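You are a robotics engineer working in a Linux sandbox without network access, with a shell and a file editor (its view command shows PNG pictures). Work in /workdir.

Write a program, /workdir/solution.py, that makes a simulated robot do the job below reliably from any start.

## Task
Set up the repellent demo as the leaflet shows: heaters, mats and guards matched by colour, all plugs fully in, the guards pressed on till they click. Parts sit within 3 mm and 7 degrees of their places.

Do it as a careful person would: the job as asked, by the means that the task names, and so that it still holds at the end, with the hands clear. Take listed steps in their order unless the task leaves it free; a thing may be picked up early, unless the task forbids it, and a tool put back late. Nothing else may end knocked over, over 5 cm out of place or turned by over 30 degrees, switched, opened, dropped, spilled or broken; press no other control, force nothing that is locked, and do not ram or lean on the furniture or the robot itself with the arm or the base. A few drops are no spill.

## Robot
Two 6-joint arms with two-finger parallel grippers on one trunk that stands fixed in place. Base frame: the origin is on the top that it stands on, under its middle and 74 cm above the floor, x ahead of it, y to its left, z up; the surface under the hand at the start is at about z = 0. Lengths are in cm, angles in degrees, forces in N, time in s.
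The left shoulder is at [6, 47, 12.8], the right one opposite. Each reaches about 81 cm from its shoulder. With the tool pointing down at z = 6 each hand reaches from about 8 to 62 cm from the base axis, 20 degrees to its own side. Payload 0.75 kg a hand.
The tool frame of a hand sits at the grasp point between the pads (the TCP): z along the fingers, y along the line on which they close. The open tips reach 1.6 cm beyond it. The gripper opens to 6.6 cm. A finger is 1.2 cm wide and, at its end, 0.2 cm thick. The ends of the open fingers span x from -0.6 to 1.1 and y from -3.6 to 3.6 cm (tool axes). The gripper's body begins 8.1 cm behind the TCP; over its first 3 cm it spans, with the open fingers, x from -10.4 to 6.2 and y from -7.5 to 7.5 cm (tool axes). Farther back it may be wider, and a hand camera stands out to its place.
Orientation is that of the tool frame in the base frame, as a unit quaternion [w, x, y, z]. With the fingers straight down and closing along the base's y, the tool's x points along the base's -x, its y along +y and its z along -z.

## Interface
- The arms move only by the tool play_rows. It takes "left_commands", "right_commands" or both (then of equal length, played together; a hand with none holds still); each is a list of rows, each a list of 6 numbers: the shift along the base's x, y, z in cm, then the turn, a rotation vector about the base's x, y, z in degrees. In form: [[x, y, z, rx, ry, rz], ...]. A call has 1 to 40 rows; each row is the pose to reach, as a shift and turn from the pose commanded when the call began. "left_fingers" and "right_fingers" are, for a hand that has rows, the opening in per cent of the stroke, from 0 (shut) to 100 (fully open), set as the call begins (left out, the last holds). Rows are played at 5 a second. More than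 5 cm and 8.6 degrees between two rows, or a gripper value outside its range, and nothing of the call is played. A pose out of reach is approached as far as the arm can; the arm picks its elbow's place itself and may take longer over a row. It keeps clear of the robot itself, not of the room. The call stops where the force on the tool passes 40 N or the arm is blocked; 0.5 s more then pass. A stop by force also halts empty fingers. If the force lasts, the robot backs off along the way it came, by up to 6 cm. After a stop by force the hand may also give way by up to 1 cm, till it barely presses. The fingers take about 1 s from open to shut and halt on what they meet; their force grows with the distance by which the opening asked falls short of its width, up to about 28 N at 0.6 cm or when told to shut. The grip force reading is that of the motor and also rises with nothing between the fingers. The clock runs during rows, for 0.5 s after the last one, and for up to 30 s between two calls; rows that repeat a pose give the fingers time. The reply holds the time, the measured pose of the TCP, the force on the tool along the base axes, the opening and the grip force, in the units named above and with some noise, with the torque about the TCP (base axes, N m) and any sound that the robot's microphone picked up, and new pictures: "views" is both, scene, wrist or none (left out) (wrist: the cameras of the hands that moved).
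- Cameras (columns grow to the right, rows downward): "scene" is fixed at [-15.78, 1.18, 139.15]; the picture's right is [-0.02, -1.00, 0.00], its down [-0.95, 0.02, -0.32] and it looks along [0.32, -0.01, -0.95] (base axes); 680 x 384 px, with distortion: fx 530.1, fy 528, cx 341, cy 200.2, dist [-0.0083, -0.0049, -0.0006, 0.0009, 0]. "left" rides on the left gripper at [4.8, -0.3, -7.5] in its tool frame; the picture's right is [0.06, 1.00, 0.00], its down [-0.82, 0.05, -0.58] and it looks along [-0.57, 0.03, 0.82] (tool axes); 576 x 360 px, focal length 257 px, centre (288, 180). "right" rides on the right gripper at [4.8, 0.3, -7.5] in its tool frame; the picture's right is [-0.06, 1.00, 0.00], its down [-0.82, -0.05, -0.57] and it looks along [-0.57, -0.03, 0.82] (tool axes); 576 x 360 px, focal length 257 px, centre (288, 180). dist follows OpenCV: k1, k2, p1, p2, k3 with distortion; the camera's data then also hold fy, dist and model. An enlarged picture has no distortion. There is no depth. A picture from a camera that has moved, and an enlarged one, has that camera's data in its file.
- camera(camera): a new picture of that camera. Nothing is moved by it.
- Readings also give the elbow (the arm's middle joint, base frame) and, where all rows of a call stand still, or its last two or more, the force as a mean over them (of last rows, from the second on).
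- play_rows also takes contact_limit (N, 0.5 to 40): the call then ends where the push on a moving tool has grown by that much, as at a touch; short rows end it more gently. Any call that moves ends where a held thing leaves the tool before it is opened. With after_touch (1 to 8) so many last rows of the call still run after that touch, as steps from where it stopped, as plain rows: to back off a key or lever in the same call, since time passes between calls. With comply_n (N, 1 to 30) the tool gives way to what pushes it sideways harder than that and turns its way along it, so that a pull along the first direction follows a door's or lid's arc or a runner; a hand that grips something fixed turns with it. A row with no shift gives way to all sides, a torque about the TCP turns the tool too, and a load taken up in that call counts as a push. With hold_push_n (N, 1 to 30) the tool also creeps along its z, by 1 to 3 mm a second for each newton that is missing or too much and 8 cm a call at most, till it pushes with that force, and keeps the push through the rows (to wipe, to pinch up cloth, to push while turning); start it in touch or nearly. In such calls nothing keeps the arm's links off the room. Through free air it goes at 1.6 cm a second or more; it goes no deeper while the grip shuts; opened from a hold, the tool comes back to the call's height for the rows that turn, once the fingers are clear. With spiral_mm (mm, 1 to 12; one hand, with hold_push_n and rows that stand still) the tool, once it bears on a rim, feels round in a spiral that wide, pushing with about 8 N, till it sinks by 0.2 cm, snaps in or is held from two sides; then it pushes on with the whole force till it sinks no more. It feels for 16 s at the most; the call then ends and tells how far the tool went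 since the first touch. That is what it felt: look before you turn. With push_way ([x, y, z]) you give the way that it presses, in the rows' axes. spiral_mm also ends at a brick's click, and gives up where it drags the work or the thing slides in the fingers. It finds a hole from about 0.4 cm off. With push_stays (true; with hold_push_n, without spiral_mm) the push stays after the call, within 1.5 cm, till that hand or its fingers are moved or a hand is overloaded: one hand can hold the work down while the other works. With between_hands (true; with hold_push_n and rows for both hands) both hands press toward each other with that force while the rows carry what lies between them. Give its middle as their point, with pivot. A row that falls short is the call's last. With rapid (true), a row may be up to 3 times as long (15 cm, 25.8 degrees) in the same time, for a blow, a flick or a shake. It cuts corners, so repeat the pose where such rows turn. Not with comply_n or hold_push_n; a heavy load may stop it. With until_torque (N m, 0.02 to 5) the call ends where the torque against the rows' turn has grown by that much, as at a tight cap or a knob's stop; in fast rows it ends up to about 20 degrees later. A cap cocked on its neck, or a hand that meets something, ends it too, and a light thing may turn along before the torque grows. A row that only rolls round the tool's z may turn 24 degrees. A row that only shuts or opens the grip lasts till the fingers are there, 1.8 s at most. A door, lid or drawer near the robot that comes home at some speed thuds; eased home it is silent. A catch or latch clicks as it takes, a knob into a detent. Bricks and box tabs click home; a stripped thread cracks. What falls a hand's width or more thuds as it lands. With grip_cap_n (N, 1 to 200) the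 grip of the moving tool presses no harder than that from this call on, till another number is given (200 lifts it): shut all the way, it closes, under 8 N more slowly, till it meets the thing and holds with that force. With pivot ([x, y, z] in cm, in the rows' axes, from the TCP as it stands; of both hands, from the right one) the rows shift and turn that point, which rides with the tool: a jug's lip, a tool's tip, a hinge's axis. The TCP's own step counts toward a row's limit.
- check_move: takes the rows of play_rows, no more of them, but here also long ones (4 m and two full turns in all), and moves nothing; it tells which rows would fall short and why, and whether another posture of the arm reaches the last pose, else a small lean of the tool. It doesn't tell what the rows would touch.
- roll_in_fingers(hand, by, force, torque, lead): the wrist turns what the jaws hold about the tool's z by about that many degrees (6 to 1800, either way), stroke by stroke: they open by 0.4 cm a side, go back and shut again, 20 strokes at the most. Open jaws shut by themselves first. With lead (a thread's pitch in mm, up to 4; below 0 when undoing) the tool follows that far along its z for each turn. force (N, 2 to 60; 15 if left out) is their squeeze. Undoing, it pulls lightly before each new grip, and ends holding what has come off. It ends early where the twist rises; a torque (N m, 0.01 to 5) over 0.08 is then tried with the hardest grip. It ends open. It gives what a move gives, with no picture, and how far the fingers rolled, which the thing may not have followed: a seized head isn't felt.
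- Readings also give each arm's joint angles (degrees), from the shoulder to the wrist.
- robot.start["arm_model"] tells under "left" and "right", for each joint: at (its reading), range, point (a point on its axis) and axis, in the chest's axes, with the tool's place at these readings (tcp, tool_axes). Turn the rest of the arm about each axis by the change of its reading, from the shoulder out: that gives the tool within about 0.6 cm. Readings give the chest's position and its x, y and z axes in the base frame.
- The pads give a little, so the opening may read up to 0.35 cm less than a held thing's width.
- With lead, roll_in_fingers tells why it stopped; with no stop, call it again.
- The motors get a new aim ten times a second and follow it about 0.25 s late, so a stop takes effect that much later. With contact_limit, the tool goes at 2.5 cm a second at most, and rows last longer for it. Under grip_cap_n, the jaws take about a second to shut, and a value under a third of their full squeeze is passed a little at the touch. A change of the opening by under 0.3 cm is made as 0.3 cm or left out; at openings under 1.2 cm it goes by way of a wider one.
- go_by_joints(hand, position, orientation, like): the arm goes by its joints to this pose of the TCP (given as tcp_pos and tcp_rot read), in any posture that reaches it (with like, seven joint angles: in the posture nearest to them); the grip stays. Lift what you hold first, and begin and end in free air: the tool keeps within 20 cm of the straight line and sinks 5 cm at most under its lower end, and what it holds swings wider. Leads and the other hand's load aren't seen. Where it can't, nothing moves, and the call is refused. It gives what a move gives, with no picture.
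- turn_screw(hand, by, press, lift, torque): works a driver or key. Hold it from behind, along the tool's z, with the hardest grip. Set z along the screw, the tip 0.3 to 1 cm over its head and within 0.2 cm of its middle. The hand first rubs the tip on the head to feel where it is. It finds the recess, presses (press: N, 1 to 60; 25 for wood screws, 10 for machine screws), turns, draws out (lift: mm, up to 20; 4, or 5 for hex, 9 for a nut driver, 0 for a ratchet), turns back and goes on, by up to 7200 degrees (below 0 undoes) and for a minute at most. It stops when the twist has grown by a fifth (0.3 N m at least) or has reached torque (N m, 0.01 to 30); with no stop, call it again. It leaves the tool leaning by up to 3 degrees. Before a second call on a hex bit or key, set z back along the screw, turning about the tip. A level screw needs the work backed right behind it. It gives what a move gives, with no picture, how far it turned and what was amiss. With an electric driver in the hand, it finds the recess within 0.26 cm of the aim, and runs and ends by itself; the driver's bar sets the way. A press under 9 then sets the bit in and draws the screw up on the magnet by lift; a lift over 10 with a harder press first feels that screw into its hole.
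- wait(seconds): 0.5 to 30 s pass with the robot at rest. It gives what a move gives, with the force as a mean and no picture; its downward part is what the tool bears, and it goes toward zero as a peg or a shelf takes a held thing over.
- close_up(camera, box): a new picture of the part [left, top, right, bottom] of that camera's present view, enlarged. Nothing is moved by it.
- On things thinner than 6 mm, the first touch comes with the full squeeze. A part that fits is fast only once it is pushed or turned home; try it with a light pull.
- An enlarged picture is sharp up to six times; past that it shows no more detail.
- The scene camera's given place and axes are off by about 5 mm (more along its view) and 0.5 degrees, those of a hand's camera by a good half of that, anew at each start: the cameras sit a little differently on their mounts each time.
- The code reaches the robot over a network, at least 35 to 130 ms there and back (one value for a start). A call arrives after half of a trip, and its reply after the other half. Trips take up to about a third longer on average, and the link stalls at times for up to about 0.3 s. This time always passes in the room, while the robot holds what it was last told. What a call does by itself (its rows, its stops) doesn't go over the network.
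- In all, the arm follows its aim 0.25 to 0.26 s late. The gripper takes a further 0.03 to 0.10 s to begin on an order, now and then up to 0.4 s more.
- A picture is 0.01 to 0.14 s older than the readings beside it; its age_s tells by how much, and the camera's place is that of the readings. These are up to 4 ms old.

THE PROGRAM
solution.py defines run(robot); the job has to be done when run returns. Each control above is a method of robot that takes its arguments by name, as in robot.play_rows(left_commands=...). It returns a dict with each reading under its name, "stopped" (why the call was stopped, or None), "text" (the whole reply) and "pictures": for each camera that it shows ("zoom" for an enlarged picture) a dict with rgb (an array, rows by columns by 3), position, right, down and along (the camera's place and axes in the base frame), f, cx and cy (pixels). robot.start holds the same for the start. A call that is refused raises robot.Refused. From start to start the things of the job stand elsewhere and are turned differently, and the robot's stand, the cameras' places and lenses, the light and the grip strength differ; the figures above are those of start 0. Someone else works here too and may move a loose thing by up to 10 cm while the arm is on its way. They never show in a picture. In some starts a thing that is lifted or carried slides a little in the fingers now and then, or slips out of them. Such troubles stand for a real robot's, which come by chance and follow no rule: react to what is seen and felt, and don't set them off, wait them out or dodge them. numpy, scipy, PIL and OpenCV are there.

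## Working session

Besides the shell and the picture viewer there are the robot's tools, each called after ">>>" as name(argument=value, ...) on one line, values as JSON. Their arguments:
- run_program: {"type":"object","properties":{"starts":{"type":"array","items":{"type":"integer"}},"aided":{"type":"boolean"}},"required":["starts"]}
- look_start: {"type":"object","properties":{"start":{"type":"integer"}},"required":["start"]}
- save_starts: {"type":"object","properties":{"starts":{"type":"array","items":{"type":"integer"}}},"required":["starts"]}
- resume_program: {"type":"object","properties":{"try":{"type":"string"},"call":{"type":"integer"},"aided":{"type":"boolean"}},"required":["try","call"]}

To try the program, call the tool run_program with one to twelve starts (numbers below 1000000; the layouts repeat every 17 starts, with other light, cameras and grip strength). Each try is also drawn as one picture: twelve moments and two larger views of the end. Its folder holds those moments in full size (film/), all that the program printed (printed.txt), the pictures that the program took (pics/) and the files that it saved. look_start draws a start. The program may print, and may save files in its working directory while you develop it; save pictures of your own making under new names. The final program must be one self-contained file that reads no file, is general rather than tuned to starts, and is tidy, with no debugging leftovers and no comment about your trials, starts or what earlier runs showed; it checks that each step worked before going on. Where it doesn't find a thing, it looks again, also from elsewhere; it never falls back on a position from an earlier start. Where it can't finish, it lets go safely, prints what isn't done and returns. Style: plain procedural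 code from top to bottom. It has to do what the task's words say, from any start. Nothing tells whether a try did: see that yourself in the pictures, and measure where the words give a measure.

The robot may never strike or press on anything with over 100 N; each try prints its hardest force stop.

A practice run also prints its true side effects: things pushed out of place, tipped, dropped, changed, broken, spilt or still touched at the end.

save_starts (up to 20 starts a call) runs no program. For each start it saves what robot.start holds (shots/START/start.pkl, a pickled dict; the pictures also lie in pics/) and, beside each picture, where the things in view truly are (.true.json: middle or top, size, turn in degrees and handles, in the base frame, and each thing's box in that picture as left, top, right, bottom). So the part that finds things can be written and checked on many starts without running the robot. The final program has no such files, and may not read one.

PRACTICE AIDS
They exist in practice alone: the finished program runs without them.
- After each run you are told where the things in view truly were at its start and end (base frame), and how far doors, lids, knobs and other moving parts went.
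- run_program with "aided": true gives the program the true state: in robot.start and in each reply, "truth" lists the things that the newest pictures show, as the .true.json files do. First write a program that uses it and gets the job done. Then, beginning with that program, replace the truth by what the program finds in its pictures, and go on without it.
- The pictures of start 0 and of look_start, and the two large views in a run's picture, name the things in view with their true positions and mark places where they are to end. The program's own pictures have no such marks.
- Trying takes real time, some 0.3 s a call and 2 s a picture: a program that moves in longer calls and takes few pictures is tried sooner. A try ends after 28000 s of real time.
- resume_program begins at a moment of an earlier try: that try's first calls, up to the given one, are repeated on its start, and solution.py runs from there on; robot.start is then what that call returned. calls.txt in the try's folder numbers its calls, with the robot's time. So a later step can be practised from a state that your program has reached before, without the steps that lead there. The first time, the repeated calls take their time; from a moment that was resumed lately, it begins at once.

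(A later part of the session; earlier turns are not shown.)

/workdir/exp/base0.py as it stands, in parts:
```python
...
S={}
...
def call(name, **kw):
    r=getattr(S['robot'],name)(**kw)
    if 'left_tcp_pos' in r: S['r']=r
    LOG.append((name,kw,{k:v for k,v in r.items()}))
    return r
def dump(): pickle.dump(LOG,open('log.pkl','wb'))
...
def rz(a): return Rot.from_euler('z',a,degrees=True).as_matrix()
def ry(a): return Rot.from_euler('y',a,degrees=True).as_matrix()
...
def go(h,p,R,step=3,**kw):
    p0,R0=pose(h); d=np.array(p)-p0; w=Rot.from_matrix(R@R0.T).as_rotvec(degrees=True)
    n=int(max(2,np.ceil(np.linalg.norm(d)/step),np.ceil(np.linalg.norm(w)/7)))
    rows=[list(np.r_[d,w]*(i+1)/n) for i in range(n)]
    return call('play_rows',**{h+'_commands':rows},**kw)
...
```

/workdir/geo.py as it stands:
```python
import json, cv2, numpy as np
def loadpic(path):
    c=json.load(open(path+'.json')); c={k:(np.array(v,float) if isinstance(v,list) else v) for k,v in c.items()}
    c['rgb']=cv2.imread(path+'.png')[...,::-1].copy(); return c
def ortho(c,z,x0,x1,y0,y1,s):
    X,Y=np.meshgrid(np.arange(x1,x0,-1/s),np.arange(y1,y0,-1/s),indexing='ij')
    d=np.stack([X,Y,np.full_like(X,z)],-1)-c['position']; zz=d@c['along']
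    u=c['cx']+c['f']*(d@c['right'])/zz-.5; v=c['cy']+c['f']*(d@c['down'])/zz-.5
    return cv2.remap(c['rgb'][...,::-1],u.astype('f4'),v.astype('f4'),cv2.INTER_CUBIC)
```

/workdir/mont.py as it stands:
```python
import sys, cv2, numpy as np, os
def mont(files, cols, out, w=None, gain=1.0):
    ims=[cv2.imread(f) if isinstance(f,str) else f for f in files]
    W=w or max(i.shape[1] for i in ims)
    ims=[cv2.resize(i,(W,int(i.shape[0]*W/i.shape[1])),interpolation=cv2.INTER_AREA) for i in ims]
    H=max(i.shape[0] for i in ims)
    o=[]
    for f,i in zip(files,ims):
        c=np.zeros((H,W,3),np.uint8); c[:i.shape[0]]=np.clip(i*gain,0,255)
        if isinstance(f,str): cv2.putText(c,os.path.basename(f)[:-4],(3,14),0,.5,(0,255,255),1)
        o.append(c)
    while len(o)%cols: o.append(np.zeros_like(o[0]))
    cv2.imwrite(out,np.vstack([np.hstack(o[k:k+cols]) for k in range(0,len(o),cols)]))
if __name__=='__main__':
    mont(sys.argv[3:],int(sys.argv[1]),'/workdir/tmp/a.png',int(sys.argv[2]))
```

```bash
cd /workdir; cat > src/00_head.py <<'E'
"""Set up the repellent demo: socket cover, heaters, mats, guards and scent card, in the leaflet's order.

Lengths are in cm, angles in degrees, and a pose is a 4 x 4 matrix in the base frame.
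"""
import itertools

import cv2
import numpy as np
from scipy.spatial.transform import Rotation

X, Y, Z = np.eye(3)
HANDS = ("left", "right")
SCENTS = ("lemon", "iris", "rose")


# ---------------------------------------------------------------- poses

def shift(x=0.0, y=0.0, z=0.0):
    T = np.eye(4)
    T[:3, 3] = x, y, z
    return T


def turn(axis, degrees=1.0):
    T = np.eye(4)
    T[:3, :3] = cv2.Rodrigues(np.radians(degrees) * np.asarray(axis, float))[0]
    return T


def frame(x, y, z, origin):
    T = np.eye(4)
    T[:3] = np.column_stack([x, y, z, origin])
    return T


def inv(T):
    return frame(*T[:3, :3], -T[:3, :3].T @ T[:3, 3])


def apply(T, points):
    return np.asarray(points, float) @ T[:3, :3].T + T[:3, 3]


def unit(v):
    return v / (np.linalg.norm(v, axis=-1, keepdims=True) + 1e-12)


def pose_of(six):
    """The pose of a shift and a rotation vector."""
    return shift(*six[:3]) @ turn(six[3:])


def six_of(T):
    return np.r_[T[:3, 3], Rotation.from_matrix(T[:3, :3]).as_rotvec(degrees=True)]


def row_between(A, B):
    """The shift and the turn, both in base axes, that take pose A to pose B."""
    return np.r_[B[:3, 3] - A[:3, 3], six_of(B @ inv(A))[3:]]


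def moved(T, row):
    """Pose T after a shift and a turn about its own origin, both in base axes."""
    out = turn(row[3:]) @ T
    out[:3, 3] = T[:3, 3] + row[:3]
    return out


def raised(T, height):
    return shift(z=height) @ T


def gap(A, B):
    """The distance and the angle between two poses."""
    row = row_between(A, B)
    return np.linalg.norm(row[:3]), np.linalg.norm(row[3:])


def heading(v):
    return np.degrees(np.arctan2(v[1], v[0]))


def angle(a, b):
    return np.degrees(np.arccos(np.clip(unit(a) @ unit(b), -1, 1)))


def wrap(degrees):
    return (degrees + 180) % 360 - 180


def level(T, height):
    """Pose T set upright at the given height."""
    return shift(T[0, 3], T[1, 3], height) @ turn(Z, heading(T[:3, 0]))


DOWN = turn(Y, 180)

E
cat > src/10_models.py <<'E'

# ---------------------------------------------------------------- shapes of the things

TINTS = {"lemon": (1.31, 1.17, 0.27), "iris": (0.63, 0.51, 1.0), "rose": (1.24, 0.72, 0.97), "green": (0.2, 0.44, 0.21)}
COLOURS = (*TINTS, "white", "grey", "black", "any")
SILHOUETTE, SHARP, PATCH, LINE = range(4)


def box(size, foot, colour, radius=0.0):
    """A box given by its size and the middle of its underside."""
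    half = np.array(size) / 2
    return {"middle": np.array(foot) + half[2] * Z, "half": half, "colour": colour, "radius": radius}


def patch(middle, size, colour, normal=Z, along=X, corner=0.0, kind=PATCH):
    """A rectangle printed on a face or cut into it."""
    return {"middle": np.array(middle, float), "half": np.array(size) / 2, "colour": colour, "normal": normal,
            "along": along, "corner": corner, "kind": kind}


def shape(boxes, patches=(), spacing=0.2):
    """A thing made of boxes and patches, with sample points along all its edges."""
    rows = []

    def add(middle, along, reach, first, second, radius, colour, kind, owner):
        count = max(2, round(2 * reach / spacing))
        for s in (np.arange(count) + 0.5) / count * 2 - 1:
            rows.append([*(middle + s * reach * along), *along, *first, *second, radius, COLOURS.index(colour), kind, owner])

    for owner, b in enumerate(boxes):
        inner = b["half"] - b["radius"]
        for k, s, t in itertools.product(range(3), (-1, 1), (-1, 1)):
            along, first, second = np.roll(np.eye(3), -k, axis=0) * [[1], [s], [t]]
            add(b["middle"] + inner * (first + second), along, inner[k] * 0.92, first, second, b["radius"], b["colour"],
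                SILHOUETTE if b["radius"] > 0.1 else SHARP, owner)
    for p in patches:
        axes = p["along"], np.cross(p["normal"], p["along"])
        for k, s in itertools.product((0, 1), (-1, 1)):
            add(p["middle"] + s * p["half"][k] * axes[k], axes[1 - k], 0.85 * p["half"][1 - k] - p["corner"], p["normal"],
                s * axes[k], 0.0, p["colour"], p["kind"], -1)
    rows = np.array(rows)
    return {"boxes": boxes, "point": rows[:, :3], "along": rows[:, 3:6], "first": rows[:, 6:9], "second": rows[:, 9:12],
            "radius": rows[:, 12], "colour": rows[:, 13].astype(int), "kind": rows[:, 14].astype(int),
            "owner": rows[:, 15].astype(int)}

E
cat > src/20_vision.py <<'E'

# ---------------------------------------------------------------- pictures

def make_view(picture, pose):
    """A picture, freed of distortion and colour cast, with a map for each colour and the camera's pose."""
    rgb = picture["rgb"]
    f, fy, cx, cy = picture["f"], picture.get("fy", picture["f"]), picture["cx"] - 0.5, picture["cy"] - 0.5
    if "dist" in picture:
        K = np.array([[f, 0, cx], [0, fy, cy], [0, 0, 1]])
        rgb = cv2.undistort(rgb, K, np.array(picture["dist"], float))
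    rgb = rgb.astype(np.float32)
    pixels = rgb[::3, ::3].reshape(-1, 3)
    high, low = pixels.max(1), pixels.min(1)
    neutral = pixels[(high - low < 0.27 * high) & (high > 70)]
    rgb /= np.median(neutral, 0) if len(neutral) > 100 else 120.0
    smooth = cv2.GaussianBlur(rgb, (0, 0), 0.7)
    light = smooth.mean(2)
    chroma = (smooth - light[..., None]) / (light[..., None] + 0.04)
    strength = np.linalg.norm(chroma, axis=2)
    maps = []
    for tint in TINTS.values():
        own = (np.array(tint) - np.mean(tint)) / (np.mean(tint) + 0.04)
        share = chroma @ (own / (own @ own)).astype(np.float32)
        hue = share * np.linalg.norm(own) / (strength + 0.01)
        maps.append(np.clip((share - 0.2) / 0.5, 0, 1) * np.clip((hue - 0.72) / 0.13, 0, 1))
    plain = 1 - np.max(maps, 0)
    maps += [plain * np.clip((light - 0.45) / 0.4, 0, 1), plain * np.clip((1.0 - light) / 0.3, 0, 1),
             plain * np.clip((0.6 - light) / 0.3, 0, 1), np.ones_like(light)]
    return {"rgb": rgb, "light": light, "maps": np.array(maps, np.float32), "focal": np.array([f, fy]),
            "centre": np.array([cx, cy]), "pose": pose, "blind": np.zeros(light.shape, np.uint8)}


def camera_pose(picture):
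    T = frame(picture["right"], picture["down"], picture["along"], picture["position"])
    return pose_of(six_of(T))


def project(view, points):
    local = apply(inv(view["pose"]), points)
    return local[..., :2] / np.maximum(local[..., 2:], 0.3) * view["focal"] + view["centre"]


def rays(view, pixels):
    flat = (np.asarray(pixels, float) - view["centre"]) / view["focal"]
    return np.concatenate([flat, np.ones_like(flat[..., :1])], -1) @ view["pose"][:3, :3].T


def on_level(view, pixels, height):
    """Where the pixels' rays meet the given height."""
    way, eye = rays(view, pixels), view["pose"][:3, 3]
    return eye + way * (height - eye[2]) / np.minimum(way[..., 2:], -1e-3)


def sample(image, pixels):
    pixels = pixels.astype(np.float32)
    return cv2.remap(image, pixels[..., 0], pixels[..., 1], cv2.INTER_LINEAR, borderMode=cv2.BORDER_REPLICATE)


def in_sight(view, pixels, border=3):
    """Which pixels lie in the picture and clear of its blind parts."""
    height, width = view["blind"].shape
    inside = ((pixels >= border) & (pixels < [width - border, height - border])).all(-1)
    index = np.where(inside[..., None], pixels, 0).astype(int)
    return inside & (view["blind"][index[..., 1], index[..., 0]] == 0)


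def shadowed(b, points, eye, grow):
    """Which points the box hides from the eye."""
    way = eye - points
    way[np.abs(way) < 1e-9] = 1e-9
    half = np.maximum(b["half"] + grow, 0.01)
    low, high = (b["middle"] - half - points) / way, (b["middle"] + half - points) / way
    enter, leave = np.minimum(low, high).max(1), np.maximum(low, high).min(1)
    return (leave > np.maximum(enter, 0)) & (enter < 1)


def visible_edges(model, T, view, others=()):
    """The model's edge samples that show in the view: their pixels, normals and how they move with the pose."""
    to_camera = inv(view["pose"]) @ T
    eye = inv(to_camera)[:3, 3]
    sight = unit(model["point"] - eye)
    first, second = (model["first"] * sight).sum(1), (model["second"] * sight).sum(1)
    kind = model["kind"]
    rim = (kind <= SHARP) & (first * second < 0)
    crease = (kind == SHARP) & (first < -0.15) & (second < -0.15)
    index = np.flatnonzero(rim | crease | ((kind >= PATCH) & (first < -0.2)))
    out = unit(np.cross(model["along"][index], sight[index]))
    outward = model["second"][index] + model["first"][index] * (kind[index, None] <= SHARP)
    out *= np.where((out * outward).sum(1) < 0, -1, 1)[:, None]
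    points = model["point"][index] + model["radius"][index, None] * out
    local = apply(to_camera, points)
    pixels = project(view, apply(T, points))
    keep = (local[:, 2] > 2) & in_sight(view, pixels)
    for owner, b in enumerate(model["boxes"]):
        keep &= (model["owner"][index] == owner) | ~shadowed(b, points, eye, -0.02 - 0.1 * b["radius"])
    for other, pose in others:
        to_other = inv(pose) @ T
        for b in other["boxes"]:
            keep &= ~shadowed(b, apply(to_other, points), apply(to_other, eye), -0.02)
    index, points, local, pixels, out = index[keep], points[keep], local[keep], pixels[keep], out[keep]
    lens = np.zeros((len(index), 2, 3))
    lens[:, 0, 0] = lens[:, 1, 1] = 1
    lens[:, :, 2] = -local[:, :2] / local[:, 2:]
    lens = (lens * view["focal"][:, None] / local[:, 2, None, None]) @ to_camera[:3, :3]
    tangent = unit(np.einsum("nij,nj->ni", lens, model["along"][index]))
    normal = tangent[:, ::-1] * [1, -1]
    normal *= np.where(np.einsum("ni,nij,nj->n", normal, lens, out) < 0, -1, 1)[:, None]
    slope = np.einsum("ni,nij->nj", normal, lens)
    return {"index": index, "pixel": pixels, "normal": normal, "tangent": tangent, "crease": crease[index],
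            "slope": np.hstack([slope, np.radians(np.cross(points, slope))])}


def edge_scores(model, edges, view, reach):
    """Across each edge sample: the offsets in pixels, and how well the picture shows that edge at each."""
    offsets = np.arange(-reach - 3, reach + 3.1, 0.5)
    line = edges["pixel"][:, None] + offsets[:, None] * edges["normal"][:, None]
    aside = edges["tangent"][:, None]
    rgb = sum(sample(view["rgb"], line + s * aside) for s in (-1.5, 0, 1.5)) / 3
    rgb = cv2.GaussianBlur(rgb, (7, 1), 1.0)
    colour = model["colour"][edges["index"]]
    own = np.zeros(line.shape[:2], np.float32)
    for c in np.unique(colour):
        own[colour == c] = sample(view["maps"][c], line[colour == c])

    def at(values, step):
        return values[:, 6 + step:values.shape[1] - 6 + step]

    light = rgb.mean(2)
    base = cv2.blur(light, (13, 1))[:, 6:-6] + 0.15
    rise = np.linalg.norm(at(rgb, 1) - at(rgb, -1), axis=2) / base
    inner, outer = at(own, -4), at(own, 4)
    score = rise / (rise + 0.12) * inner * (0.45 + 0.55 * np.clip(inner - outer, 0, 1))
    plain = colour >= len(TINTS)
    darker = (at(light, -3) < at(light, 3)) == (colour != COLOURS.index("white"))[:, None]
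    score = np.where(plain[:, None], rise / (rise + 0.12) * inner * np.where(darker, 1.0, 0.5), score)
    score = np.where(edges["crease"][:, None], 0.6 * rise / (rise + 0.12) * np.minimum(inner, outer), score)
    dip = np.maximum(np.minimum(at(light, -4), at(light, 4)) - at(light, 0), 0) / base
    drawn = (model["kind"][edges["index"]] == LINE)[:, None]
    score = np.where(drawn, dip / (dip + 0.04) * np.minimum(at(own, -6), at(own, 6)), score)
    rise = np.where(drawn, at(light, -4) + at(light, 4) - 2 * at(light, 0), rise)
    before, here, after = rise[:, :-2], rise[:, 1:-1], rise[:, 2:]
    peak = (here > before) & (here >= after) & in_sight(view, line[:, 7:-7], 2)
    exact = offsets[7:-7] + 0.25 * (before - after) / np.minimum(before - 2 * here + after, -1e-6) * peak
    return exact, score[:, 1:-1] * peak


def fit(model, T, views, slack, reaches=(12, 6, 3), others=(), prior=None):
    """Lay the model's edges on the views, starting at pose T.

    slack is how far (three shifts, three turns, in the thing's own axes) the pose may lie from the prior.
    Gives the pose, the share of its visible edges that were found, their number, and the pose's spread.
    """
    prior = T if prior is None else prior
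    stiffness = np.diag(1 / np.square(np.asarray(slack, float)))
    result = {"pose": T, "share": 0.0, "count": 0, "spread": np.asarray(slack, float)}
    for reach in reaches:
        seen = [(visible_edges(model, T, view, others), view) for view in views]
        seen = [(edges, *edge_scores(model, edges, view, reach)) for edges, view in seen if len(edges["index"])]
        if not seen:
            return result
        slope = np.vstack([edges["slope"] for edges, _, _ in seen])
        offsets, scores = np.vstack([s[1] for s in seen]), np.vstack([s[2] for s in seen])
        rows = np.arange(len(slope))
        astray = six_of(inv(prior) @ T)
        step = np.zeros(6)
        for width in np.geomspace(0.7 * reach, 0.25 * reach, 8):
            miss = offsets - (slope @ step)[:, None]
            merit = scores ** 2 / (1 + (miss / width) ** 2) ** 2
            best = merit.argmax(1)
            weight = merit[rows, best] / (1 + width ** 2)
            normal = slope.T @ (weight[:, None] * slope) + stiffness
            step = np.linalg.solve(normal, slope.T @ (weight * offsets[rows, best]) - stiffness @ astray)
        T = T @ pose_of(step)
        miss = offsets - (slope @ step)[:, None]
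        found = (np.minimum(scores / 0.4, 1) / (1 + (miss / 1.3) ** 4)).max(1)
        result = {"pose": T, "share": found.mean(), "count": found.sum(), "spread": np.sqrt(np.diag(np.linalg.inv(normal)))}
    return result


def slide(model, T, view, reach, others=()):
    """Turn the pose about the camera, by up to so many pixels, to where its edges meet the picture's best."""
    edges = visible_edges(model, T, view, others)
    if len(edges["index"]) < 8:
        return T
    offsets, scores = edge_scores(model, edges, view, reach)
    scores = cv2.GaussianBlur(cv2.dilate(scores.astype(np.float32), np.ones((1, 9))), (13, 1), 3)
    rows = np.arange(len(scores))[::1 + len(scores) // 400]
    local = apply(inv(view["pose"]) @ T, model["point"][edges["index"][rows]])
    flat = local[:, :2] / local[:, 2:]
    flow = edges["normal"][rows] + flat * (flat * edges["normal"][rows]).sum(1, keepdims=True)
    steps = np.arange(-reach, reach + 1, 2.0)
    moves = np.array(list(itertools.product(steps, steps)))
    column = np.clip(np.round(2 * (moves @ flow.T + reach) - 1), 0, scores.shape[1] - 1).astype(int)
    du, dv = moves[scores[rows, column].sum(1).argmax()] / view["focal"]
    return view["pose"] @ turn([-dv, du, 0], np.degrees(1)) @ inv(view["pose"]) @ T

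E
cat > dev.py <<'E'
import json, glob, pickle, sys, time
for _f in sorted(glob.glob('/workdir/src/*.py')): exec(compile(open(_f).read(),_f,'exec'))
from geo import loadpic
from mont import mont
np.set_printoptions(precision=2,suppress=True,linewidth=200)
def lv(path):
    p=loadpic(path); return make_view(p,camera_pose(p))
def draw(view,items,s=2,crop=None):
    im=cv2.resize(np.clip(view['rgb'][...,::-1]*140,0,255).astype('u1'),None,fx=s,fy=s,interpolation=cv2.INTER_CUBIC)
    b=cv2.resize(view['blind'],None,fx=s,fy=s,interpolation=cv2.INTER_NEAREST)>0
    im[b,0]=np.minimum(im[b,0].astype(int)+60,255)
    allp=[]
    for it in items:
        m,T=it[:2]; e=visible_edges(m,T,view,it[2] if len(it)>2 else ())
        if not len(e['index']): continue
        off,sc=edge_scores(m,e,view,3); f=(np.minimum(sc/.4,1)/(1+(off/1.3)**4)).max(1)
        for p,q in zip(e['pixel'],f):
            cv2.circle(im,tuple(np.round(((p+.5)*s-.5)*16).astype(int)),16,(0,255,0) if q>.5 else (0,0,255),-1,cv2.LINE_AA,4)
        allp.append(e['pixel'])
    if crop and allp:
        a=np.vstack(allp)*s; c=(a.max(0)+a.min(0))/2; h=max((a.max(0)-a.min(0)).max()/2*crop,20)
        im=cv2.getRectSubPix(im,(int(2*h),int(2*h)),tuple(c))
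    return im
def bundle(build,par,free,obs,iters=6,slack=(5,5,5,20,20,20),reach=4):
    """obs: list of [T,view]; jointly refines poses and named parameters"""
    par=dict(par)
    for it in range(iters):
        m=build(par); H=np.eye(len(free))/.3**2; g=np.zeros(len(free)); res=[]
        ms=[build({**par,k:par[k]+1e-4}) for k in free]
        for o in obs:
            T,v=o[:2]; r=fit(m,T,[v],slack,(reach,3),o[2] if len(o)>2 else ()); T=o[0]=r['pose']
            e=visible_edges(m,T,v,o[2] if len(o)>2 else ()); off,sc=edge_scores(m,e,v,reach); w=max(1.,reach*.7**(it+1))
            me=sc**2/(1+(off/w)**2)**2; b=me.argmax(1); rows=np.arange(len(b)); W=me[rows,b]; d=off[rows,b]; i=e['index']
            D=np.zeros((len(i),len(free)))
            for j,m2 in enumerate(ms):
                if m2['point'].shape!=m['point'].shape: continue
                D[:,j]=(((m2['point'][i]-m['point'][i])*e['slope'][:,:3]).sum(1)+(m2['radius'][i]-m['radius'][i])*np.linalg.norm(e['slope'][:,:3],axis=1))/1e-4
            J=e['slope']; A=J.T@(W[:,None]*J)+np.diag(1/np.square(slack)); B=J.T@(W[:,None]*D); Ai=np.linalg.inv(A)
            H+=D.T@(W[:,None]*D)-B.T@Ai@B; g+=D.T@(W*d)-B.T@Ai@(J.T@(W*d)); res.append((r['share'],np.sqrt((W*d*d).sum()/(W.sum()+1e-9))))
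        dx=np.linalg.solve(H,g)
        for k,x in zip(free,dx): par[k]+=x
    sd=np.sqrt(np.diag(np.linalg.inv(H)))
    print(' '.join(f'{k}={par[k]:.3f}({s:.3f})' for k,s in zip(free,sd))); print('share,rms',np.array(res).T)
    return par
E
cat > exp/e3.py <<'E'
def run(robot):
    S['robot']=robot; S['r']=robot.start
    rng=np.random.default_rng(1)
    try:
        for h,sg in (('left',1),('right',-1)):
            o='right' if h=='left' else 'left'
            go(o,[22,-sg*45,28],DOWN)
            for i in range(24):
                yaw=[0,0,-90*sg,-45*sg,45*sg,-90*sg,0,-135*sg][i%8]+rng.uniform(-15,15)
                tilt=[0,35,35,0,0,0,-25,20][i%8]+rng.uniform(-10,10)
                R=rz(yaw)@ry(tilt*(1 if i%8 in(1,) else -1))@DOWN
                if i%8==2: R=rz(90*sg+rng.uniform(-10,10))@ry(35)@DOWN
                if i%8==1 and i>8: R=rz(180)@ry(45)@DOWN if False else R
                tgt=[33,sg*rng.uniform(0,12),4]
                p=np.array(tgt)+[rng.uniform(-5,2),rng.uniform(-3,3),0]-R[:,2]*rng.uniform(7,18)
                p[2]=max(p[2],11)
                go(h,pose(h)[0]*[1,1,0]+[0,0,20],pose(h)[1]); go(h,[p[0],p[1],20],R)
                go(h,p,R); call('wait',seconds=.5); call('camera',camera=h)
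            go(h,[22,sg*45,28],DOWN)
    finally:
        dump()
E
cat exp/base0.py exp/e3.py > solution.py
```

```text
(no output)
```

>>> run_program(starts=[0,17,8])

```text
start 0: the program ran to its end; ended at 339 s after 244 calls; force stops 0; side effects: none; picture: runs/005_start0/film.png
truly, at the start (base frame, cm): lemon repellent mat middle [35.2, -37.6, 3.3], turned -80.0 degrees; iris repellent mat middle [33.3, -26.8, 3.3], turned -80.0 degrees; rose repellent mat middle [34.2, -32.2, 3.3], turned -80.0 degrees; scent card middle [40.5, -31.1, 6.7], turned -80.0 degrees; lemon heater middle [19.9, 18.0, 2.2], turned -177.0 degrees; lemon guard middle [24.7, -22.5, 0.9], turned -27.0 degrees; iris heater middle [48.1, 21.8, 2.2], turned -177.0 degrees; iris guard middle [6.6, -28.7, 0.9], turned 64.0 degrees; rose heater middle [21.5, 35.7, 2.2], turned 20.0 degrees; rose guard middle [7.5, -18.0, 0.9], turned -10.0 degrees; socket cover middle [46.9, -3.3, 1.8], turned -2.0 degrees; plug holder middle [32.0, 30.0, 1.2], turned -90.0 degrees; mat holder middle [37.0, -31.7, 1.3], turned -80.0 degrees; leaflet middle [64.9, -3.6, 13.3], turned -92.0 degrees
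truly, at the end (base frame, cm): lemon repellent mat middle [35.2, -37.6, 3.3], turned -80.0 degrees; iris repellent mat middle [33.3, -26.8, 3.3], turned -80.0 degrees; rose repellent mat middle [34.2, -32.2, 3.3], turned -80.0 degrees; scent card middle [40.5, -31.1, 6.7], turned -80.0 degrees; lemon heater middle [19.9, 18.0, 2.2], turned -177.0 degrees; lemon guard middle [24.7, -22.5, 0.9], turned -27.0 degrees; iris heater middle [48.1, 21.8, 2.2], turned -177.0 degrees; iris guard middle [6.6, -28.7, 0.9], turned 64.0 degrees; rose heater middle [21.5, 35.7, 2.2], turned 20.0 degrees; rose guard middle [7.5, -18.0, 0.9], turned -10.0 degrees; socket cover middle [46.9, -3.3, 1.8], turned -2.0 degrees; plug holder middle [32.0, 30.0, 1.2], turned -90.0 degrees; mat holder middle [37.0, -31.7, 1.3], turned -80.0 degrees

start 17: the program ran to its end; ended at 335 s after 244 calls; force stops 0; side effects: none; picture: runs/005_start17/film.png
truly, at the start (base frame, cm): lemon repellent mat middle [35.2, -37.6, 3.3], turned -80.0 degrees; iris repellent mat middle [33.3, -26.8, 3.3], turned -80.0 degrees; rose repellent mat middle [34.2, -32.2, 3.3], turned -80.0 degrees; scent card middle [40.5, -31.1, 6.7], turned -80.0 degrees; lemon heater middle [19.9, 18.0, 2.2], turned -177.0 degrees; lemon guard middle [24.7, -22.5, 0.9], turned -27.0 degrees; iris heater middle [48.1, 21.8, 2.2], turned -177.0 degrees; iris guard middle [6.6, -28.7, 0.9], turned 64.0 degrees; rose heater middle [21.5, 35.7, 2.2], turned 20.0 degrees; rose guard middle [7.5, -18.0, 0.9], turned -10.0 degrees; socket cover middle [46.9, -3.3, 1.8], turned -2.0 degrees; plug holder middle [32.0, 30.0, 1.2], turned -90.0 degrees; mat holder middle [37.0, -31.7, 1.3],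 turned -80.0 degrees; leaflet middle [64.9, -3.6, 13.3], turned -92.0 degrees
truly, at the end (base frame, cm): lemon repellent mat middle [35.2, -37.6, 3.3], turned -80.0 degrees; iris repellent mat middle [33.3, -26.8, 3.3], turned -80.0 degrees; rose repellent mat middle [34.2, -32.2, 3.3], turned -80.0 degrees; scent card middle [40.5, -31.1, 6.7], turned -80.0 degrees; lemon heater middle [19.9, 18.0, 2.2], turned -177.0 degrees; lemon guard middle [24.7, -22.5, 0.9], turned -27.0 degrees; iris heater middle [48.1, 21.8, 2.2], turned -177.0 degrees; iris guard middle [6.6, -28.7, 0.9], turned 64.0 degrees; rose heater middle [21.5, 35.7, 2.2], turned 20.0 degrees; rose guard middle [7.5, -18.0, 0.9], turned -10.0 degrees; socket cover middle [46.9, -3.3, 1.8], turned -2.0 degrees; plug holder middle [32.0, 30.0, 1.2], turned -90.0 degrees; mat holder middle [37.0, -31.7, 1.3], turned -80.0 degrees

start 8: the program ran to its end; ended at 327 s after 244 calls; force stops 0; side effects: none; picture: runs/005_start8/film.png
truly, at the start (base frame, cm): lemon repellent mat middle [37.3, -41.8, 3.3], turned -59.0 degrees; iris repellent mat middle [31.7, -32.4, 3.3], turned -59.0 degrees; rose repellent mat middle [34.5, -37.1, 3.3], turned -59.0 degrees; scent card middle [39.9, -33.8, 6.7], turned -59.0 degrees; lemon heater middle [14.4, 22.5, 2.2], turned 144.0 degrees; lemon guard middle [12.6, -32.0, 0.9], turned 154.0 degrees; iris heater middle [42.3, 43.1, 2.2], turned -30.0 degrees; iris guard middle [20.0, -30.8, 0.9], turned -175.0 degrees; rose heater middle [17.0, 32.1, 2.2], turned 28.0 degrees; rose guard middle [19.6, -13.6, 0.9], turned -42.0 degrees; socket cover middle [17.8, 12.1, 1.8], turned 165.0 degrees; leaflet middle [60.0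, -1.7, 13.3], turned -90.0 degrees; plug holder middle [32.0, 30.0, 1.2], turned -90.0 degrees; mat holder middle [36.9, -35.6, 1.3], turned -59.0 degrees
truly, at the end (base frame, cm): lemon repellent mat middle [37.3, -41.8, 3.3], turned -59.0 degrees; iris repellent mat middle [31.7, -32.4, 3.3], turned -59.0 degrees; rose repellent mat middle [34.5, -37.1, 3.3], turned -59.0 degrees; scent card middle [39.9, -33.8, 6.7], turned -59.0 degrees; lemon heater middle [14.4, 22.5, 2.2], turned 144.0 degrees; lemon guard middle [12.6, -32.0, 0.9], turned 154.0 degrees; iris heater middle [42.3, 43.1, 2.2], turned -30.0 degrees; iris guard middle [20.0, -30.8, 0.9], turned -175.0 degrees; rose heater middle [17.0, 32.1, 2.2], turned 28.0 degrees; rose guard middle [19.6, -13.6, 0.9], turned -42.0 degrees; socket cover middle [17.8, 12.1, 1.8], turned 165.0 degrees; plug holder middle [32.0, 30.0, 1.2], turned -90.0 degrees; mat holder middle [36.9, -35.6, 1.3], turned -59.0 degrees
```

```bash
cd /workdir; cat > exp/fing.py <<'E'
from dev import *
import scipy.optimize as so
def rp(r,h):
    q=r[h+'_tcp_rot']; T=shift(*r[h+'_tcp_pos']); T[:3,:3]=Rotation.from_quat([q[1],q[2],q[3],q[0]]).as_matrix(); return T
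M={}
for h in HANDS:
    a=[]
    for i in range(17):
        s=pickle.load(open(f'shots/{i}/start.pkl','rb')); a.append(inv(rp(s,h))@camera_pose(s['pictures'][h]))
    a=np.array(a); print(h,np.round(a.mean(0),4).tolist(),a.std(0).max()); M[h]=a.mean(0)
# triangulate from two openings (left camera)
v=dict(pose=M['left'],focal=np.array([257.3]*2),centre=np.array([287.5,179.5]))
def tri(obs,side):
    f=lambda p: np.concatenate([project(v,np.array([p[0],side*(p[1]+w/2),p[2]]))-uv for w,uv in obs])
    r=so.least_squares(f,[1,1,-2]); return r.x,np.abs(r.fun).max()
print('tip',tri([(0,(294,127)),(3.3,(249,123)),(6.6,(206,121))],-1))
print('tipR',tri([(0,(297,127)),(3.3,(338,128)),(6.6,(380,130))],1))
print('tip2',tri([(3.3,(251.5,146)),(6.6,(210.5,145))],-1),tri([(3.3,(333.5,151)),(6.6,(374,152))],1))
print('bumpL',tri([(0,(272,184)),(3.3,(175,181))],-1))
print('bumpR',tri([(0,(330,192)),(3.3,(420,189))],1))
print('hole',tri([(3.3,(235,162)),(6.6,(190,159))],-1),tri([(3.3,(348,168)),(6.6,(395,169))],1))
E
PYTHONPATH=. python3 exp/fing.py; python3 - <<'E'
import cv2,numpy as np
r='/workdir/runs/004_start0/pics/'
a=[cv2.resize(cv2.imread(r+n+'.png')[100:350,x:x+220],None,fx=3.5,fy=3.5,interpolation=cv2.INTER_CUBIC) for n,x in (('012_right',180),('015_right',200))]
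cv2.imwrite('/workdir/tmp/a.png',(255*(np.hstack(a)/255.)**.6).astype('u1'))
E
```

```text
Traceback (most recent call last):
  File "/workdir/exp/fing.py", line 1, in <module>
    from dev import *
  File "/workdir/dev.py", line 2, in <module>
    for _f in sorted(glob.glob('/workdir/src/*.py')): exec(compile(open(_f).read(),_f,'exec'))
                                                      ~~~~^^^^^^^^^^^^^^^^^^^^^^^^^^^^^^^^^^^^
  File "/workdir/src/00_head.py", line 7, in <module>
    import cv2
ModuleNotFoundError: No module named 'cv2'
```

View /workdir/tmp/a.png

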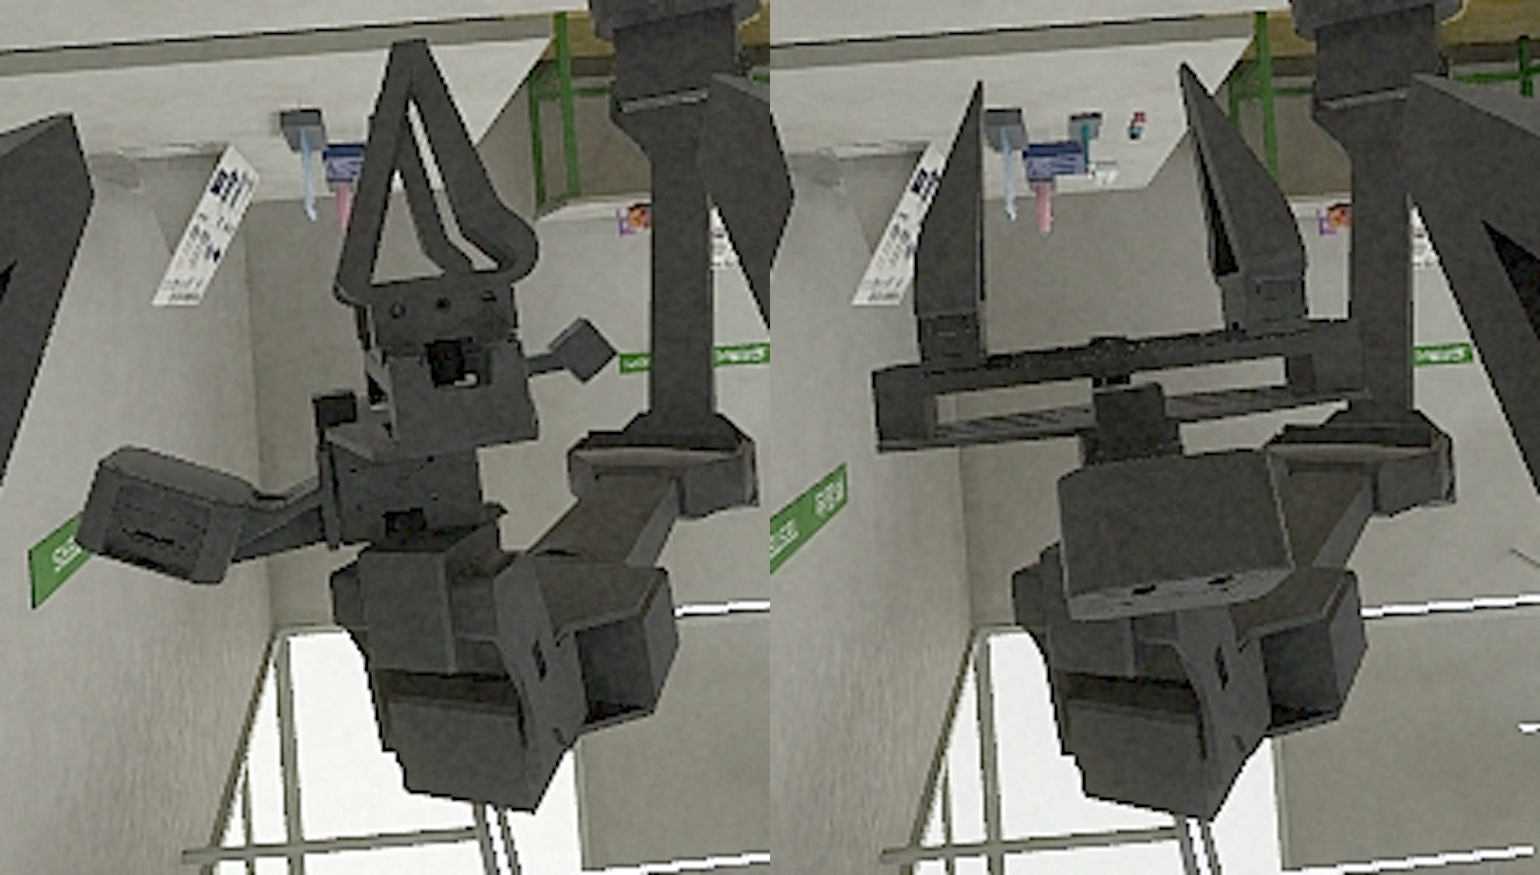

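```bash
cd /workdir; printf '#!/bin/bash\nPYTHONPATH=/workdir:$PYTHONPATH exec python3 "$@"\n' > py; chmod +x py; ./py exp/fing.py
```

```text
left [[0.0599, -0.8166, -0.5741, 4.7559], [0.9982, 0.0488, 0.0347, -0.308], [-0.0004, -0.5752, 0.818, -7.4643], [0.0, 0.0, 0.0, 1.0]] 0.07958257585313877
right [[-0.0601, -0.8165, -0.5742, 4.7408], [0.9982, -0.049, -0.0348, 0.2915], [0.0002, -0.5753, 0.818, -7.4303], [0.0, 0.0, 0.0, 1.0]] 0.060659354356110584
tip (array([ 0.83, -0.16,  1.66]), np.float64(0.8691874541932378))
tipR (array([0.7, 0.3, 2. ]), np.float64(0.9962839388699933))
tip2 (array([-0.24, -0.18,  1.86]), np.float64(0.5876496399887969)) (array([-0.12,  0.19,  1.68]), np.float64(0.5758062482807702))
bumpL (array([ 2.12,  0.42, -3.89]), np.float64(0.8334997372608086))
bumpR (array([ 2.01,  0.63, -3.76]), np.float64(3.6713368098195076))
hole (array([-0.29,  0.3 ,  0.72]), np.float64(0.35449147466172803)) (array([0.12, 0.42, 0.06]), np.float64(0.6973028306937294))
```

```bash
cd /workdir; python3 - <<'E'
import re
s=open('src/10_models.py').read()
s=s.replace('def shape(boxes, patches=(), spacing=0.2):\n    """A thing made of boxes and patches, with sample points along all its edges."""','def shape(boxes, patches=(), outline=(), spacing=0.2):\n    """A thing made of boxes, patches and black outline strokes, with sample points along all its edges."""')
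s=s.replace('    rows = np.array(rows)\n','''    for a, b, facing, outward in outline:
        add((a + b) / 2, unit(b - a), np.linalg.norm(b - a) / 2, facing, outward, 0.0, "black", PATCH, -1)
    rows = np.array(rows)
''')
open('src/10_models.py','w').write(s)
E
cat >> dev.py <<'E'
def rp(r,h):
    q=r[h+'_tcp_rot']; T=shift(*r[h+'_tcp_pos']); T[:3,:3]=Rotation.from_quat([q[1],q[2],q[3],q[0]]).as_matrix(); return T
E
cat > exp/fing.py <<'E'
from dev import *
par=dict(x0=-.35,x1=.8,zt=1.6,bx=-1.6,ux=1.75,uy=1.3,t=.2,g=0.)
def build(p,w=6.6):
    L=[]
    for s in (-1,1):
        P=lambda x,y,z: np.array([x,s*(w/2+y+p['g']),z])
        f=unit(np.array([.5,0,-.8]))
        def seg(a,b,lo,hi,o): L.append((a+(b-a)*lo,a+(b-a)*hi,f,o))
        seg(P(p['x0'],0,p['zt']),P(p['x1'],0,p['zt']),.15,.85,-s*Y)
        seg(P(p['x0'],0,p['zt']),P(p['bx'],0,-2),.05,.9,-s*Y)
        seg(P(p['x1'],p['t'],p['zt']),P(p['ux'],p['uy'],-2),.05,.75,X)
    return shape([],[],L,spacing=.1)
ims=[];obs=[]
for i in range(17):
    s=pickle.load(open(f'shots/{i}/start.pkl','rb'))
    for h in HANDS:
        p=s['pictures'][h]; Mt=inv(rp(s,h))@camera_pose(p); v=make_view(p,Mt)
        m=build(par); T=slide(m,np.eye(4),v,16); r=fit(m,T,[v],[.5,.5,.5,.3,.3,.3],prior=np.eye(4))
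        obs.append([r['pose'],v])
        if i<3: ims.append(draw(v,[(m,r['pose'])])[160:560,100:1100])
        if i<8: print(i,h,Mt[:3,3],six_of(r['pose']),round(r['share'],2), 'cam in finger frame',(inv(r['pose'])@Mt)[:3,3])
mont(ims,2,'tmp/a.png',800)
E
./py exp/fing.py
```

```text
0 left [ 4.79 -0.2  -7.47] [ 0.3   0.29 -0.74  0.03  0.1  -0.08] 0.65 cam in finger frame [ 4.51 -0.48 -6.73]
0 right [ 4.83  0.26 -7.42] [-0.01 -0.26 -0.03 -0.02  0.02  0.02] 0.44 cam in finger frame [ 4.84  0.53 -7.39]
1 left [ 4.89 -0.36 -7.42] [ 0.26 -0.4  -0.57 -0.04  0.12  0.08] 0.62 cam in finger frame [ 4.64  0.05 -6.84]
1 right [ 4.72  0.21 -7.43] [ 0.37 -0.03 -0.31  0.    0.04 -0.02] 0.52 cam in finger frame [ 4.35  0.25 -7.12]
2 left [ 4.74 -0.37 -7.48] [ 0.15  0.09 -0.62 -0.07  0.13  0.13] 0.55 cam in finger frame [ 4.61 -0.46 -6.86]
2 right [ 4.71  0.32 -7.43] [ 0.36 -0.34 -0.6  -0.    0.04  0.01] 0.56 cam in finger frame [ 4.36  0.67 -6.84]
3 left [ 4.71 -0.34 -7.48] [ 0.14  0.04 -0.39  0.05  0.1  -0.12] 0.54 cam in finger frame [ 4.59 -0.37 -7.08]
3 right [ 4.71  0.31 -7.45] [ 0.13 -0.27  0.05 -0.01  0.05  0.02] 0.4 cam in finger frame [ 4.59  0.58 -7.49]
4 left [ 4.63 -0.28 -7.47] [ 0.23  0.16 -0.55  0.02  0.08 -0.06] 0.55 cam in finger frame [ 4.41 -0.45 -6.91]
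4 right [ 4.76  0.36 -7.4 ] [ 0.47  0.11 -0.62 -0.    0.1   0.02] 0.59 cam in finger frame [ 4.31  0.26 -6.78]
5 left [ 4.8  -0.4  -7.47] [ 0.02  0.26 -0.07 -0.    0.05  0.  ] 0.36 cam in finger frame [ 4.79 -0.66 -7.4 ]
5 right [ 4.7   0.26 -7.41] [ 0.02 -0.05 -0.4  -0.02  0.02  0.02] 0.42 cam in finger frame [ 4.69  0.31 -7.01]
6 left [ 4.81 -0.3  -7.46] [ 0.25  0.15 -0.33  0.01  0.11 -0.05] 0.54 cam in finger frame [ 4.57 -0.44 -7.13]
6 right [ 4.74  0.25 -7.46] [-0.31 -0.23 -0.32  0.02  0.04 -0.03] 0.4 cam in finger frame [ 5.06  0.48 -7.13]
7 left [ 4.78 -0.14 -7.44] [ 0.41  0.18 -0.48 -0.02  0.04  0.03] 0.56 cam in finger frame [ 4.37 -0.32 -6.96]
7 right [ 4.83  0.3  -7.4 ] [ 0.21 -0.01 -0.24  0.02  0.02 -0.01] 0.43 cam in finger frame [ 4.63  0.3  -7.16]
```

View /workdir/tmp/a.png

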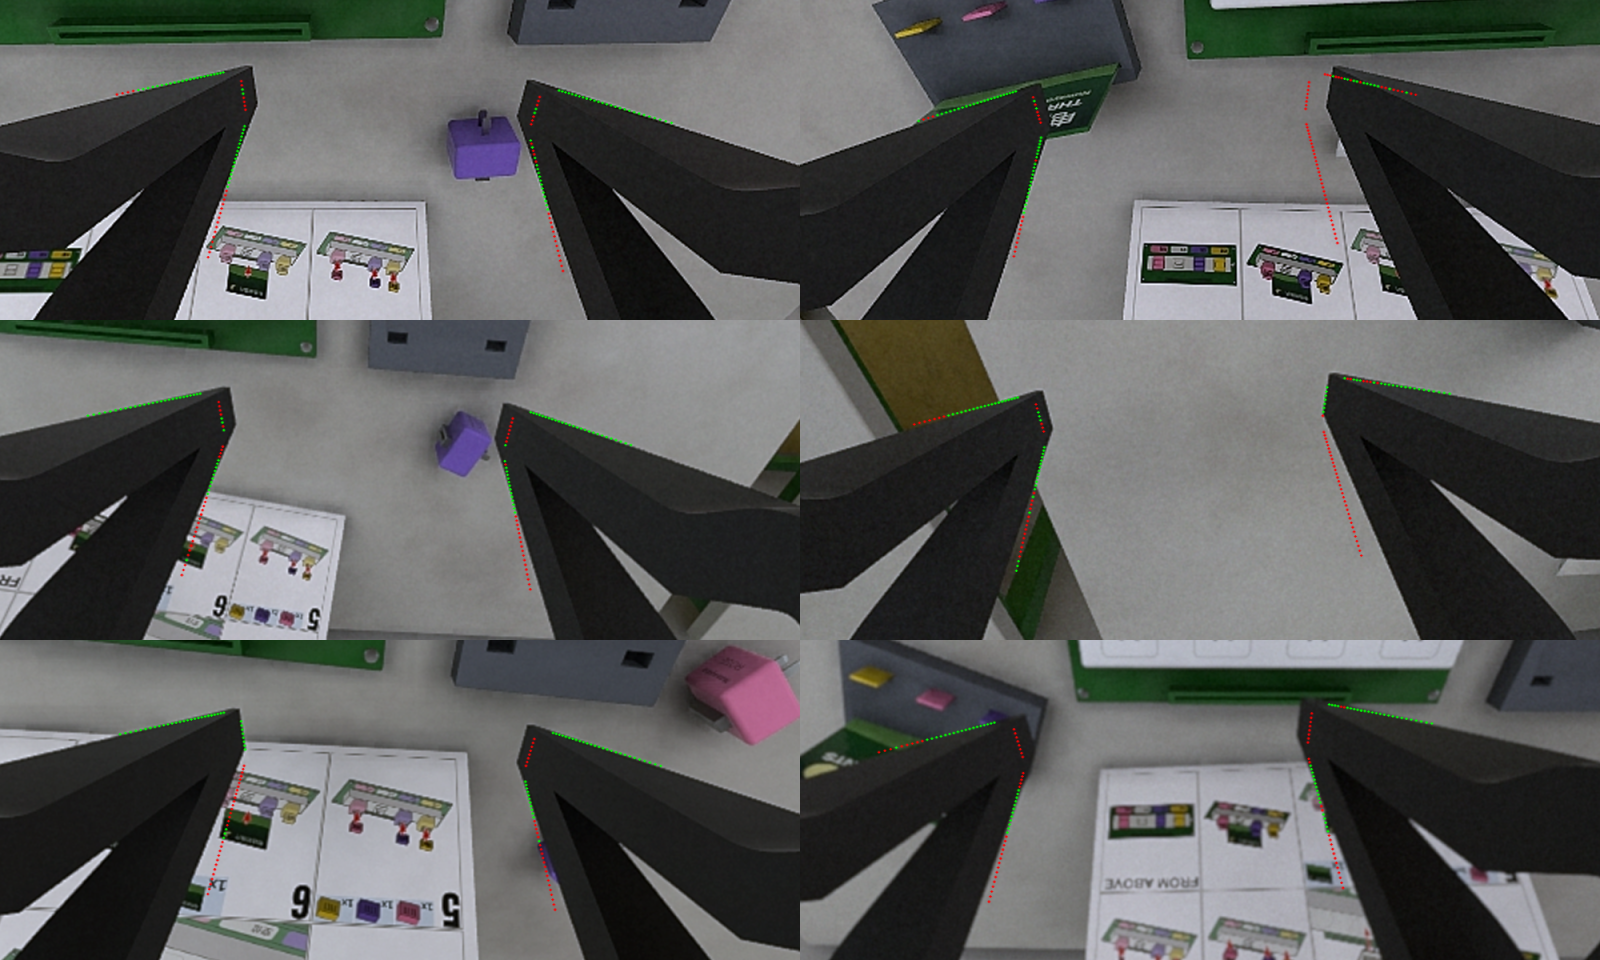

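```bash
cd /workdir; cat > exp/fing.py <<'E'
from dev import *
import scipy.optimize as so
par=dict(x0=-.3,x1=.8,zt=1.6,bx=-1.6,by=.45,ux=1.75,uy=1.3,t=.2,g=0.)
def build(p,w=6.6):
    L=[]
    for s in (-1,1):
        P=lambda x,y,z: np.array([x,s*(w/2+y+p['g']),z])
        f=unit(np.array([.5,0,-.8]))
        def seg(a,b,lo,hi,o): L.append((a+(b-a)*lo,a+(b-a)*hi,f,o))
        seg(P(p['x0'],0,p['zt']),P(p['x1'],0,p['zt']),.15,.85,-s*Y)
        seg(P(p['x0'],0,p['zt']),P(p['bx'],p['by'],-2),.05,.9,-s*Y)
        seg(P(p['x1'],p['t'],p['zt']),P(p['ux'],p['uy'],-2),.05,.75,X)
    return shape([],[],L,spacing=.1)
V=[]
for i in range(17):
    s=pickle.load(open(f'shots/{i}/start.pkl','rb'))
    for h in HANDS:
        p=s['pictures'][h]; Mt=inv(rp(s,h))@camera_pose(p); V.append(make_view(p,Mt))
for it in range(3):
    m=build(par); obs=[]
    for v in V:
        T=slide(m,np.eye(4),v,16); r=fit(m,T,[v],[.5,.5,.5,.3,.3,.3],prior=np.eye(4)); obs.append([r['pose'],v])
    par=bundle(build,par,['x0','by','ux'],obs,3,(.3,.3,.3,.2,.2,.2),6)
    d=np.array([six_of(o[0]) for o in obs]); print(d[0::2].mean(0),d[1::2].mean(0),d.std(0))
m=build(par)
mont([draw(o[1],[(m,o[0])])[160:560,100:1100] for o in obs[:4]],2,'tmp/a.png',800)
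print(six_of(obs[0][0]))
r='runs/004_start0/pics/'; Mt=V[0]['pose']
for n,w in (('019_left',0),('020_zoom',0),('024_left',3.3),('025_zoom',3.3),('028_zoom',6.6)):
    v=make_view(loadpic(r+n),Mt); mm=build(par,w); q=fit(mm,obs[0][0],[v],[.5,.5,.5,.3,.3,.3]); print(n,six_of(q['pose']),q['share'])
E
./py exp/fing.py; ./py - <<'E'
import pickle
L=pickle.load(open('/workdir/runs/004_start0/log.pkl','rb'))
print([(i+1,l[2].get('left_gripper_width')) for i,l in enumerate(L[:30]) if 'left_gripper_width' in l[2]])
E
```

```text
x0=-0.179(0.006) by=0.431(0.003) ux=1.671(0.006)
share,rms [[1.   0.99 1.   1.   1.   0.9  1.   0.98 1.   1.   1.   0.94 1.   0.92 0.98 0.95 0.98 1.   1.   1.   1.   0.98 1.   1.   0.99 0.97 1.   1.   1.   1.   1.   0.92 0.99 0.89]
 [0.1  0.16 0.08 0.15 0.1  0.37 0.14 0.15 0.16 0.15 0.13 0.21 0.13 0.25 0.24 0.21 0.15 0.12 0.16 0.19 0.21 0.26 0.16 0.11 0.21 0.11 0.15 0.14 0.12 0.12 0.12 0.31 0.12 0.19]]
[0.01 0.01 0.1  0.02 0.25 0.04] [ 0.09  0.06 -0.02 -0.03  0.23 -0.07] [0.22 0.19 0.25 0.08 0.07 0.18]
x0=-0.179(0.006) by=0.426(0.003) ux=1.657(0.006)
share,rms [[1.   0.98 1.   1.   1.   0.9  1.   0.98 1.   1.   1.   0.94 1.   0.92 0.98 0.94 0.98 0.99 1.   1.   1.   0.98 1.   1.   0.99 0.97 1.   1.   0.68 1.   1.   0.92 0.99 0.89]
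 [0.1  0.16 0.08 0.09 0.09 0.37 0.1  0.13 0.12 0.1  0.1  0.2  0.11 0.24 0.22 0.19 0.14 0.1  0.13 0.14 0.17 0.24 0.14 0.1  0.17 0.08 0.13 0.15 0.56 0.11 0.11 0.29 0.11 0.13]]
[0.01 0.02 0.07 0.1  0.07 0.08] [ 0.1   0.06 -0.02 -0.1   0.06 -0.11] [0.22 0.19 0.24 0.15 0.11 0.2 ]
x0=-0.179(0.006) by=0.424(0.003) ux=1.653(0.006)
share,rms [[1.   0.99 1.   1.   1.   0.9  1.   0.98 1.   1.   1.   0.94 1.   0.92 0.98 0.94 0.98 0.99 1.   1.   1.   0.98 1.   1.   0.99 0.97 1.   1.   0.68 1.   1.   0.92 0.99 0.89]
 [0.1  0.16 0.08 0.09 0.09 0.37 0.1  0.13 0.12 0.1  0.1  0.2  0.11 0.24 0.22 0.19 0.14 0.1  0.13 0.14 0.17 0.24 0.14 0.1  0.17 0.08 0.12 0.15 0.54 0.12 0.11 0.29 0.11 0.13]]
[0.01 0.02 0.07 0.1  0.01 0.08] [ 0.1   0.06 -0.02 -0.1   0.01 -0.11] [0.22 0.19 0.24 0.15 0.11 0.2 ]
[ 0.03  0.3   0.22  0.18  0.12 -0.22]
019_left [-0.07  0.32  0.37  0.21  0.09 -0.28] 0.7877511075688267
020_zoom [ 0.19  0.32 -0.32  0.24  0.07 -0.23] 0.6667581838893174
024_left [-0.    0.3   0.35  0.14  0.11 -0.13] 0.9705646013946486
025_zoom [-0.02  0.3   0.4   0.08  0.05 -0.02] 0.9084871766652312
028_zoom [ 0.03  0.3   0.24  0.18  0.17 -0.21] 0.9316690135397779
[(1, 6.6), (2, 6.6), (6, 6.6), (7, 6.6), (8, 6.6), (9, 6.6), (11, 6.6), (13, 0.52), (14, 0.0), (18, 3.3), (22, 6.6), (23, 6.6), (25, 6.6), (26, 6.6), (27, 6.6), (28, 6.6), (29, 6.6), (30, 6.6)]
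```

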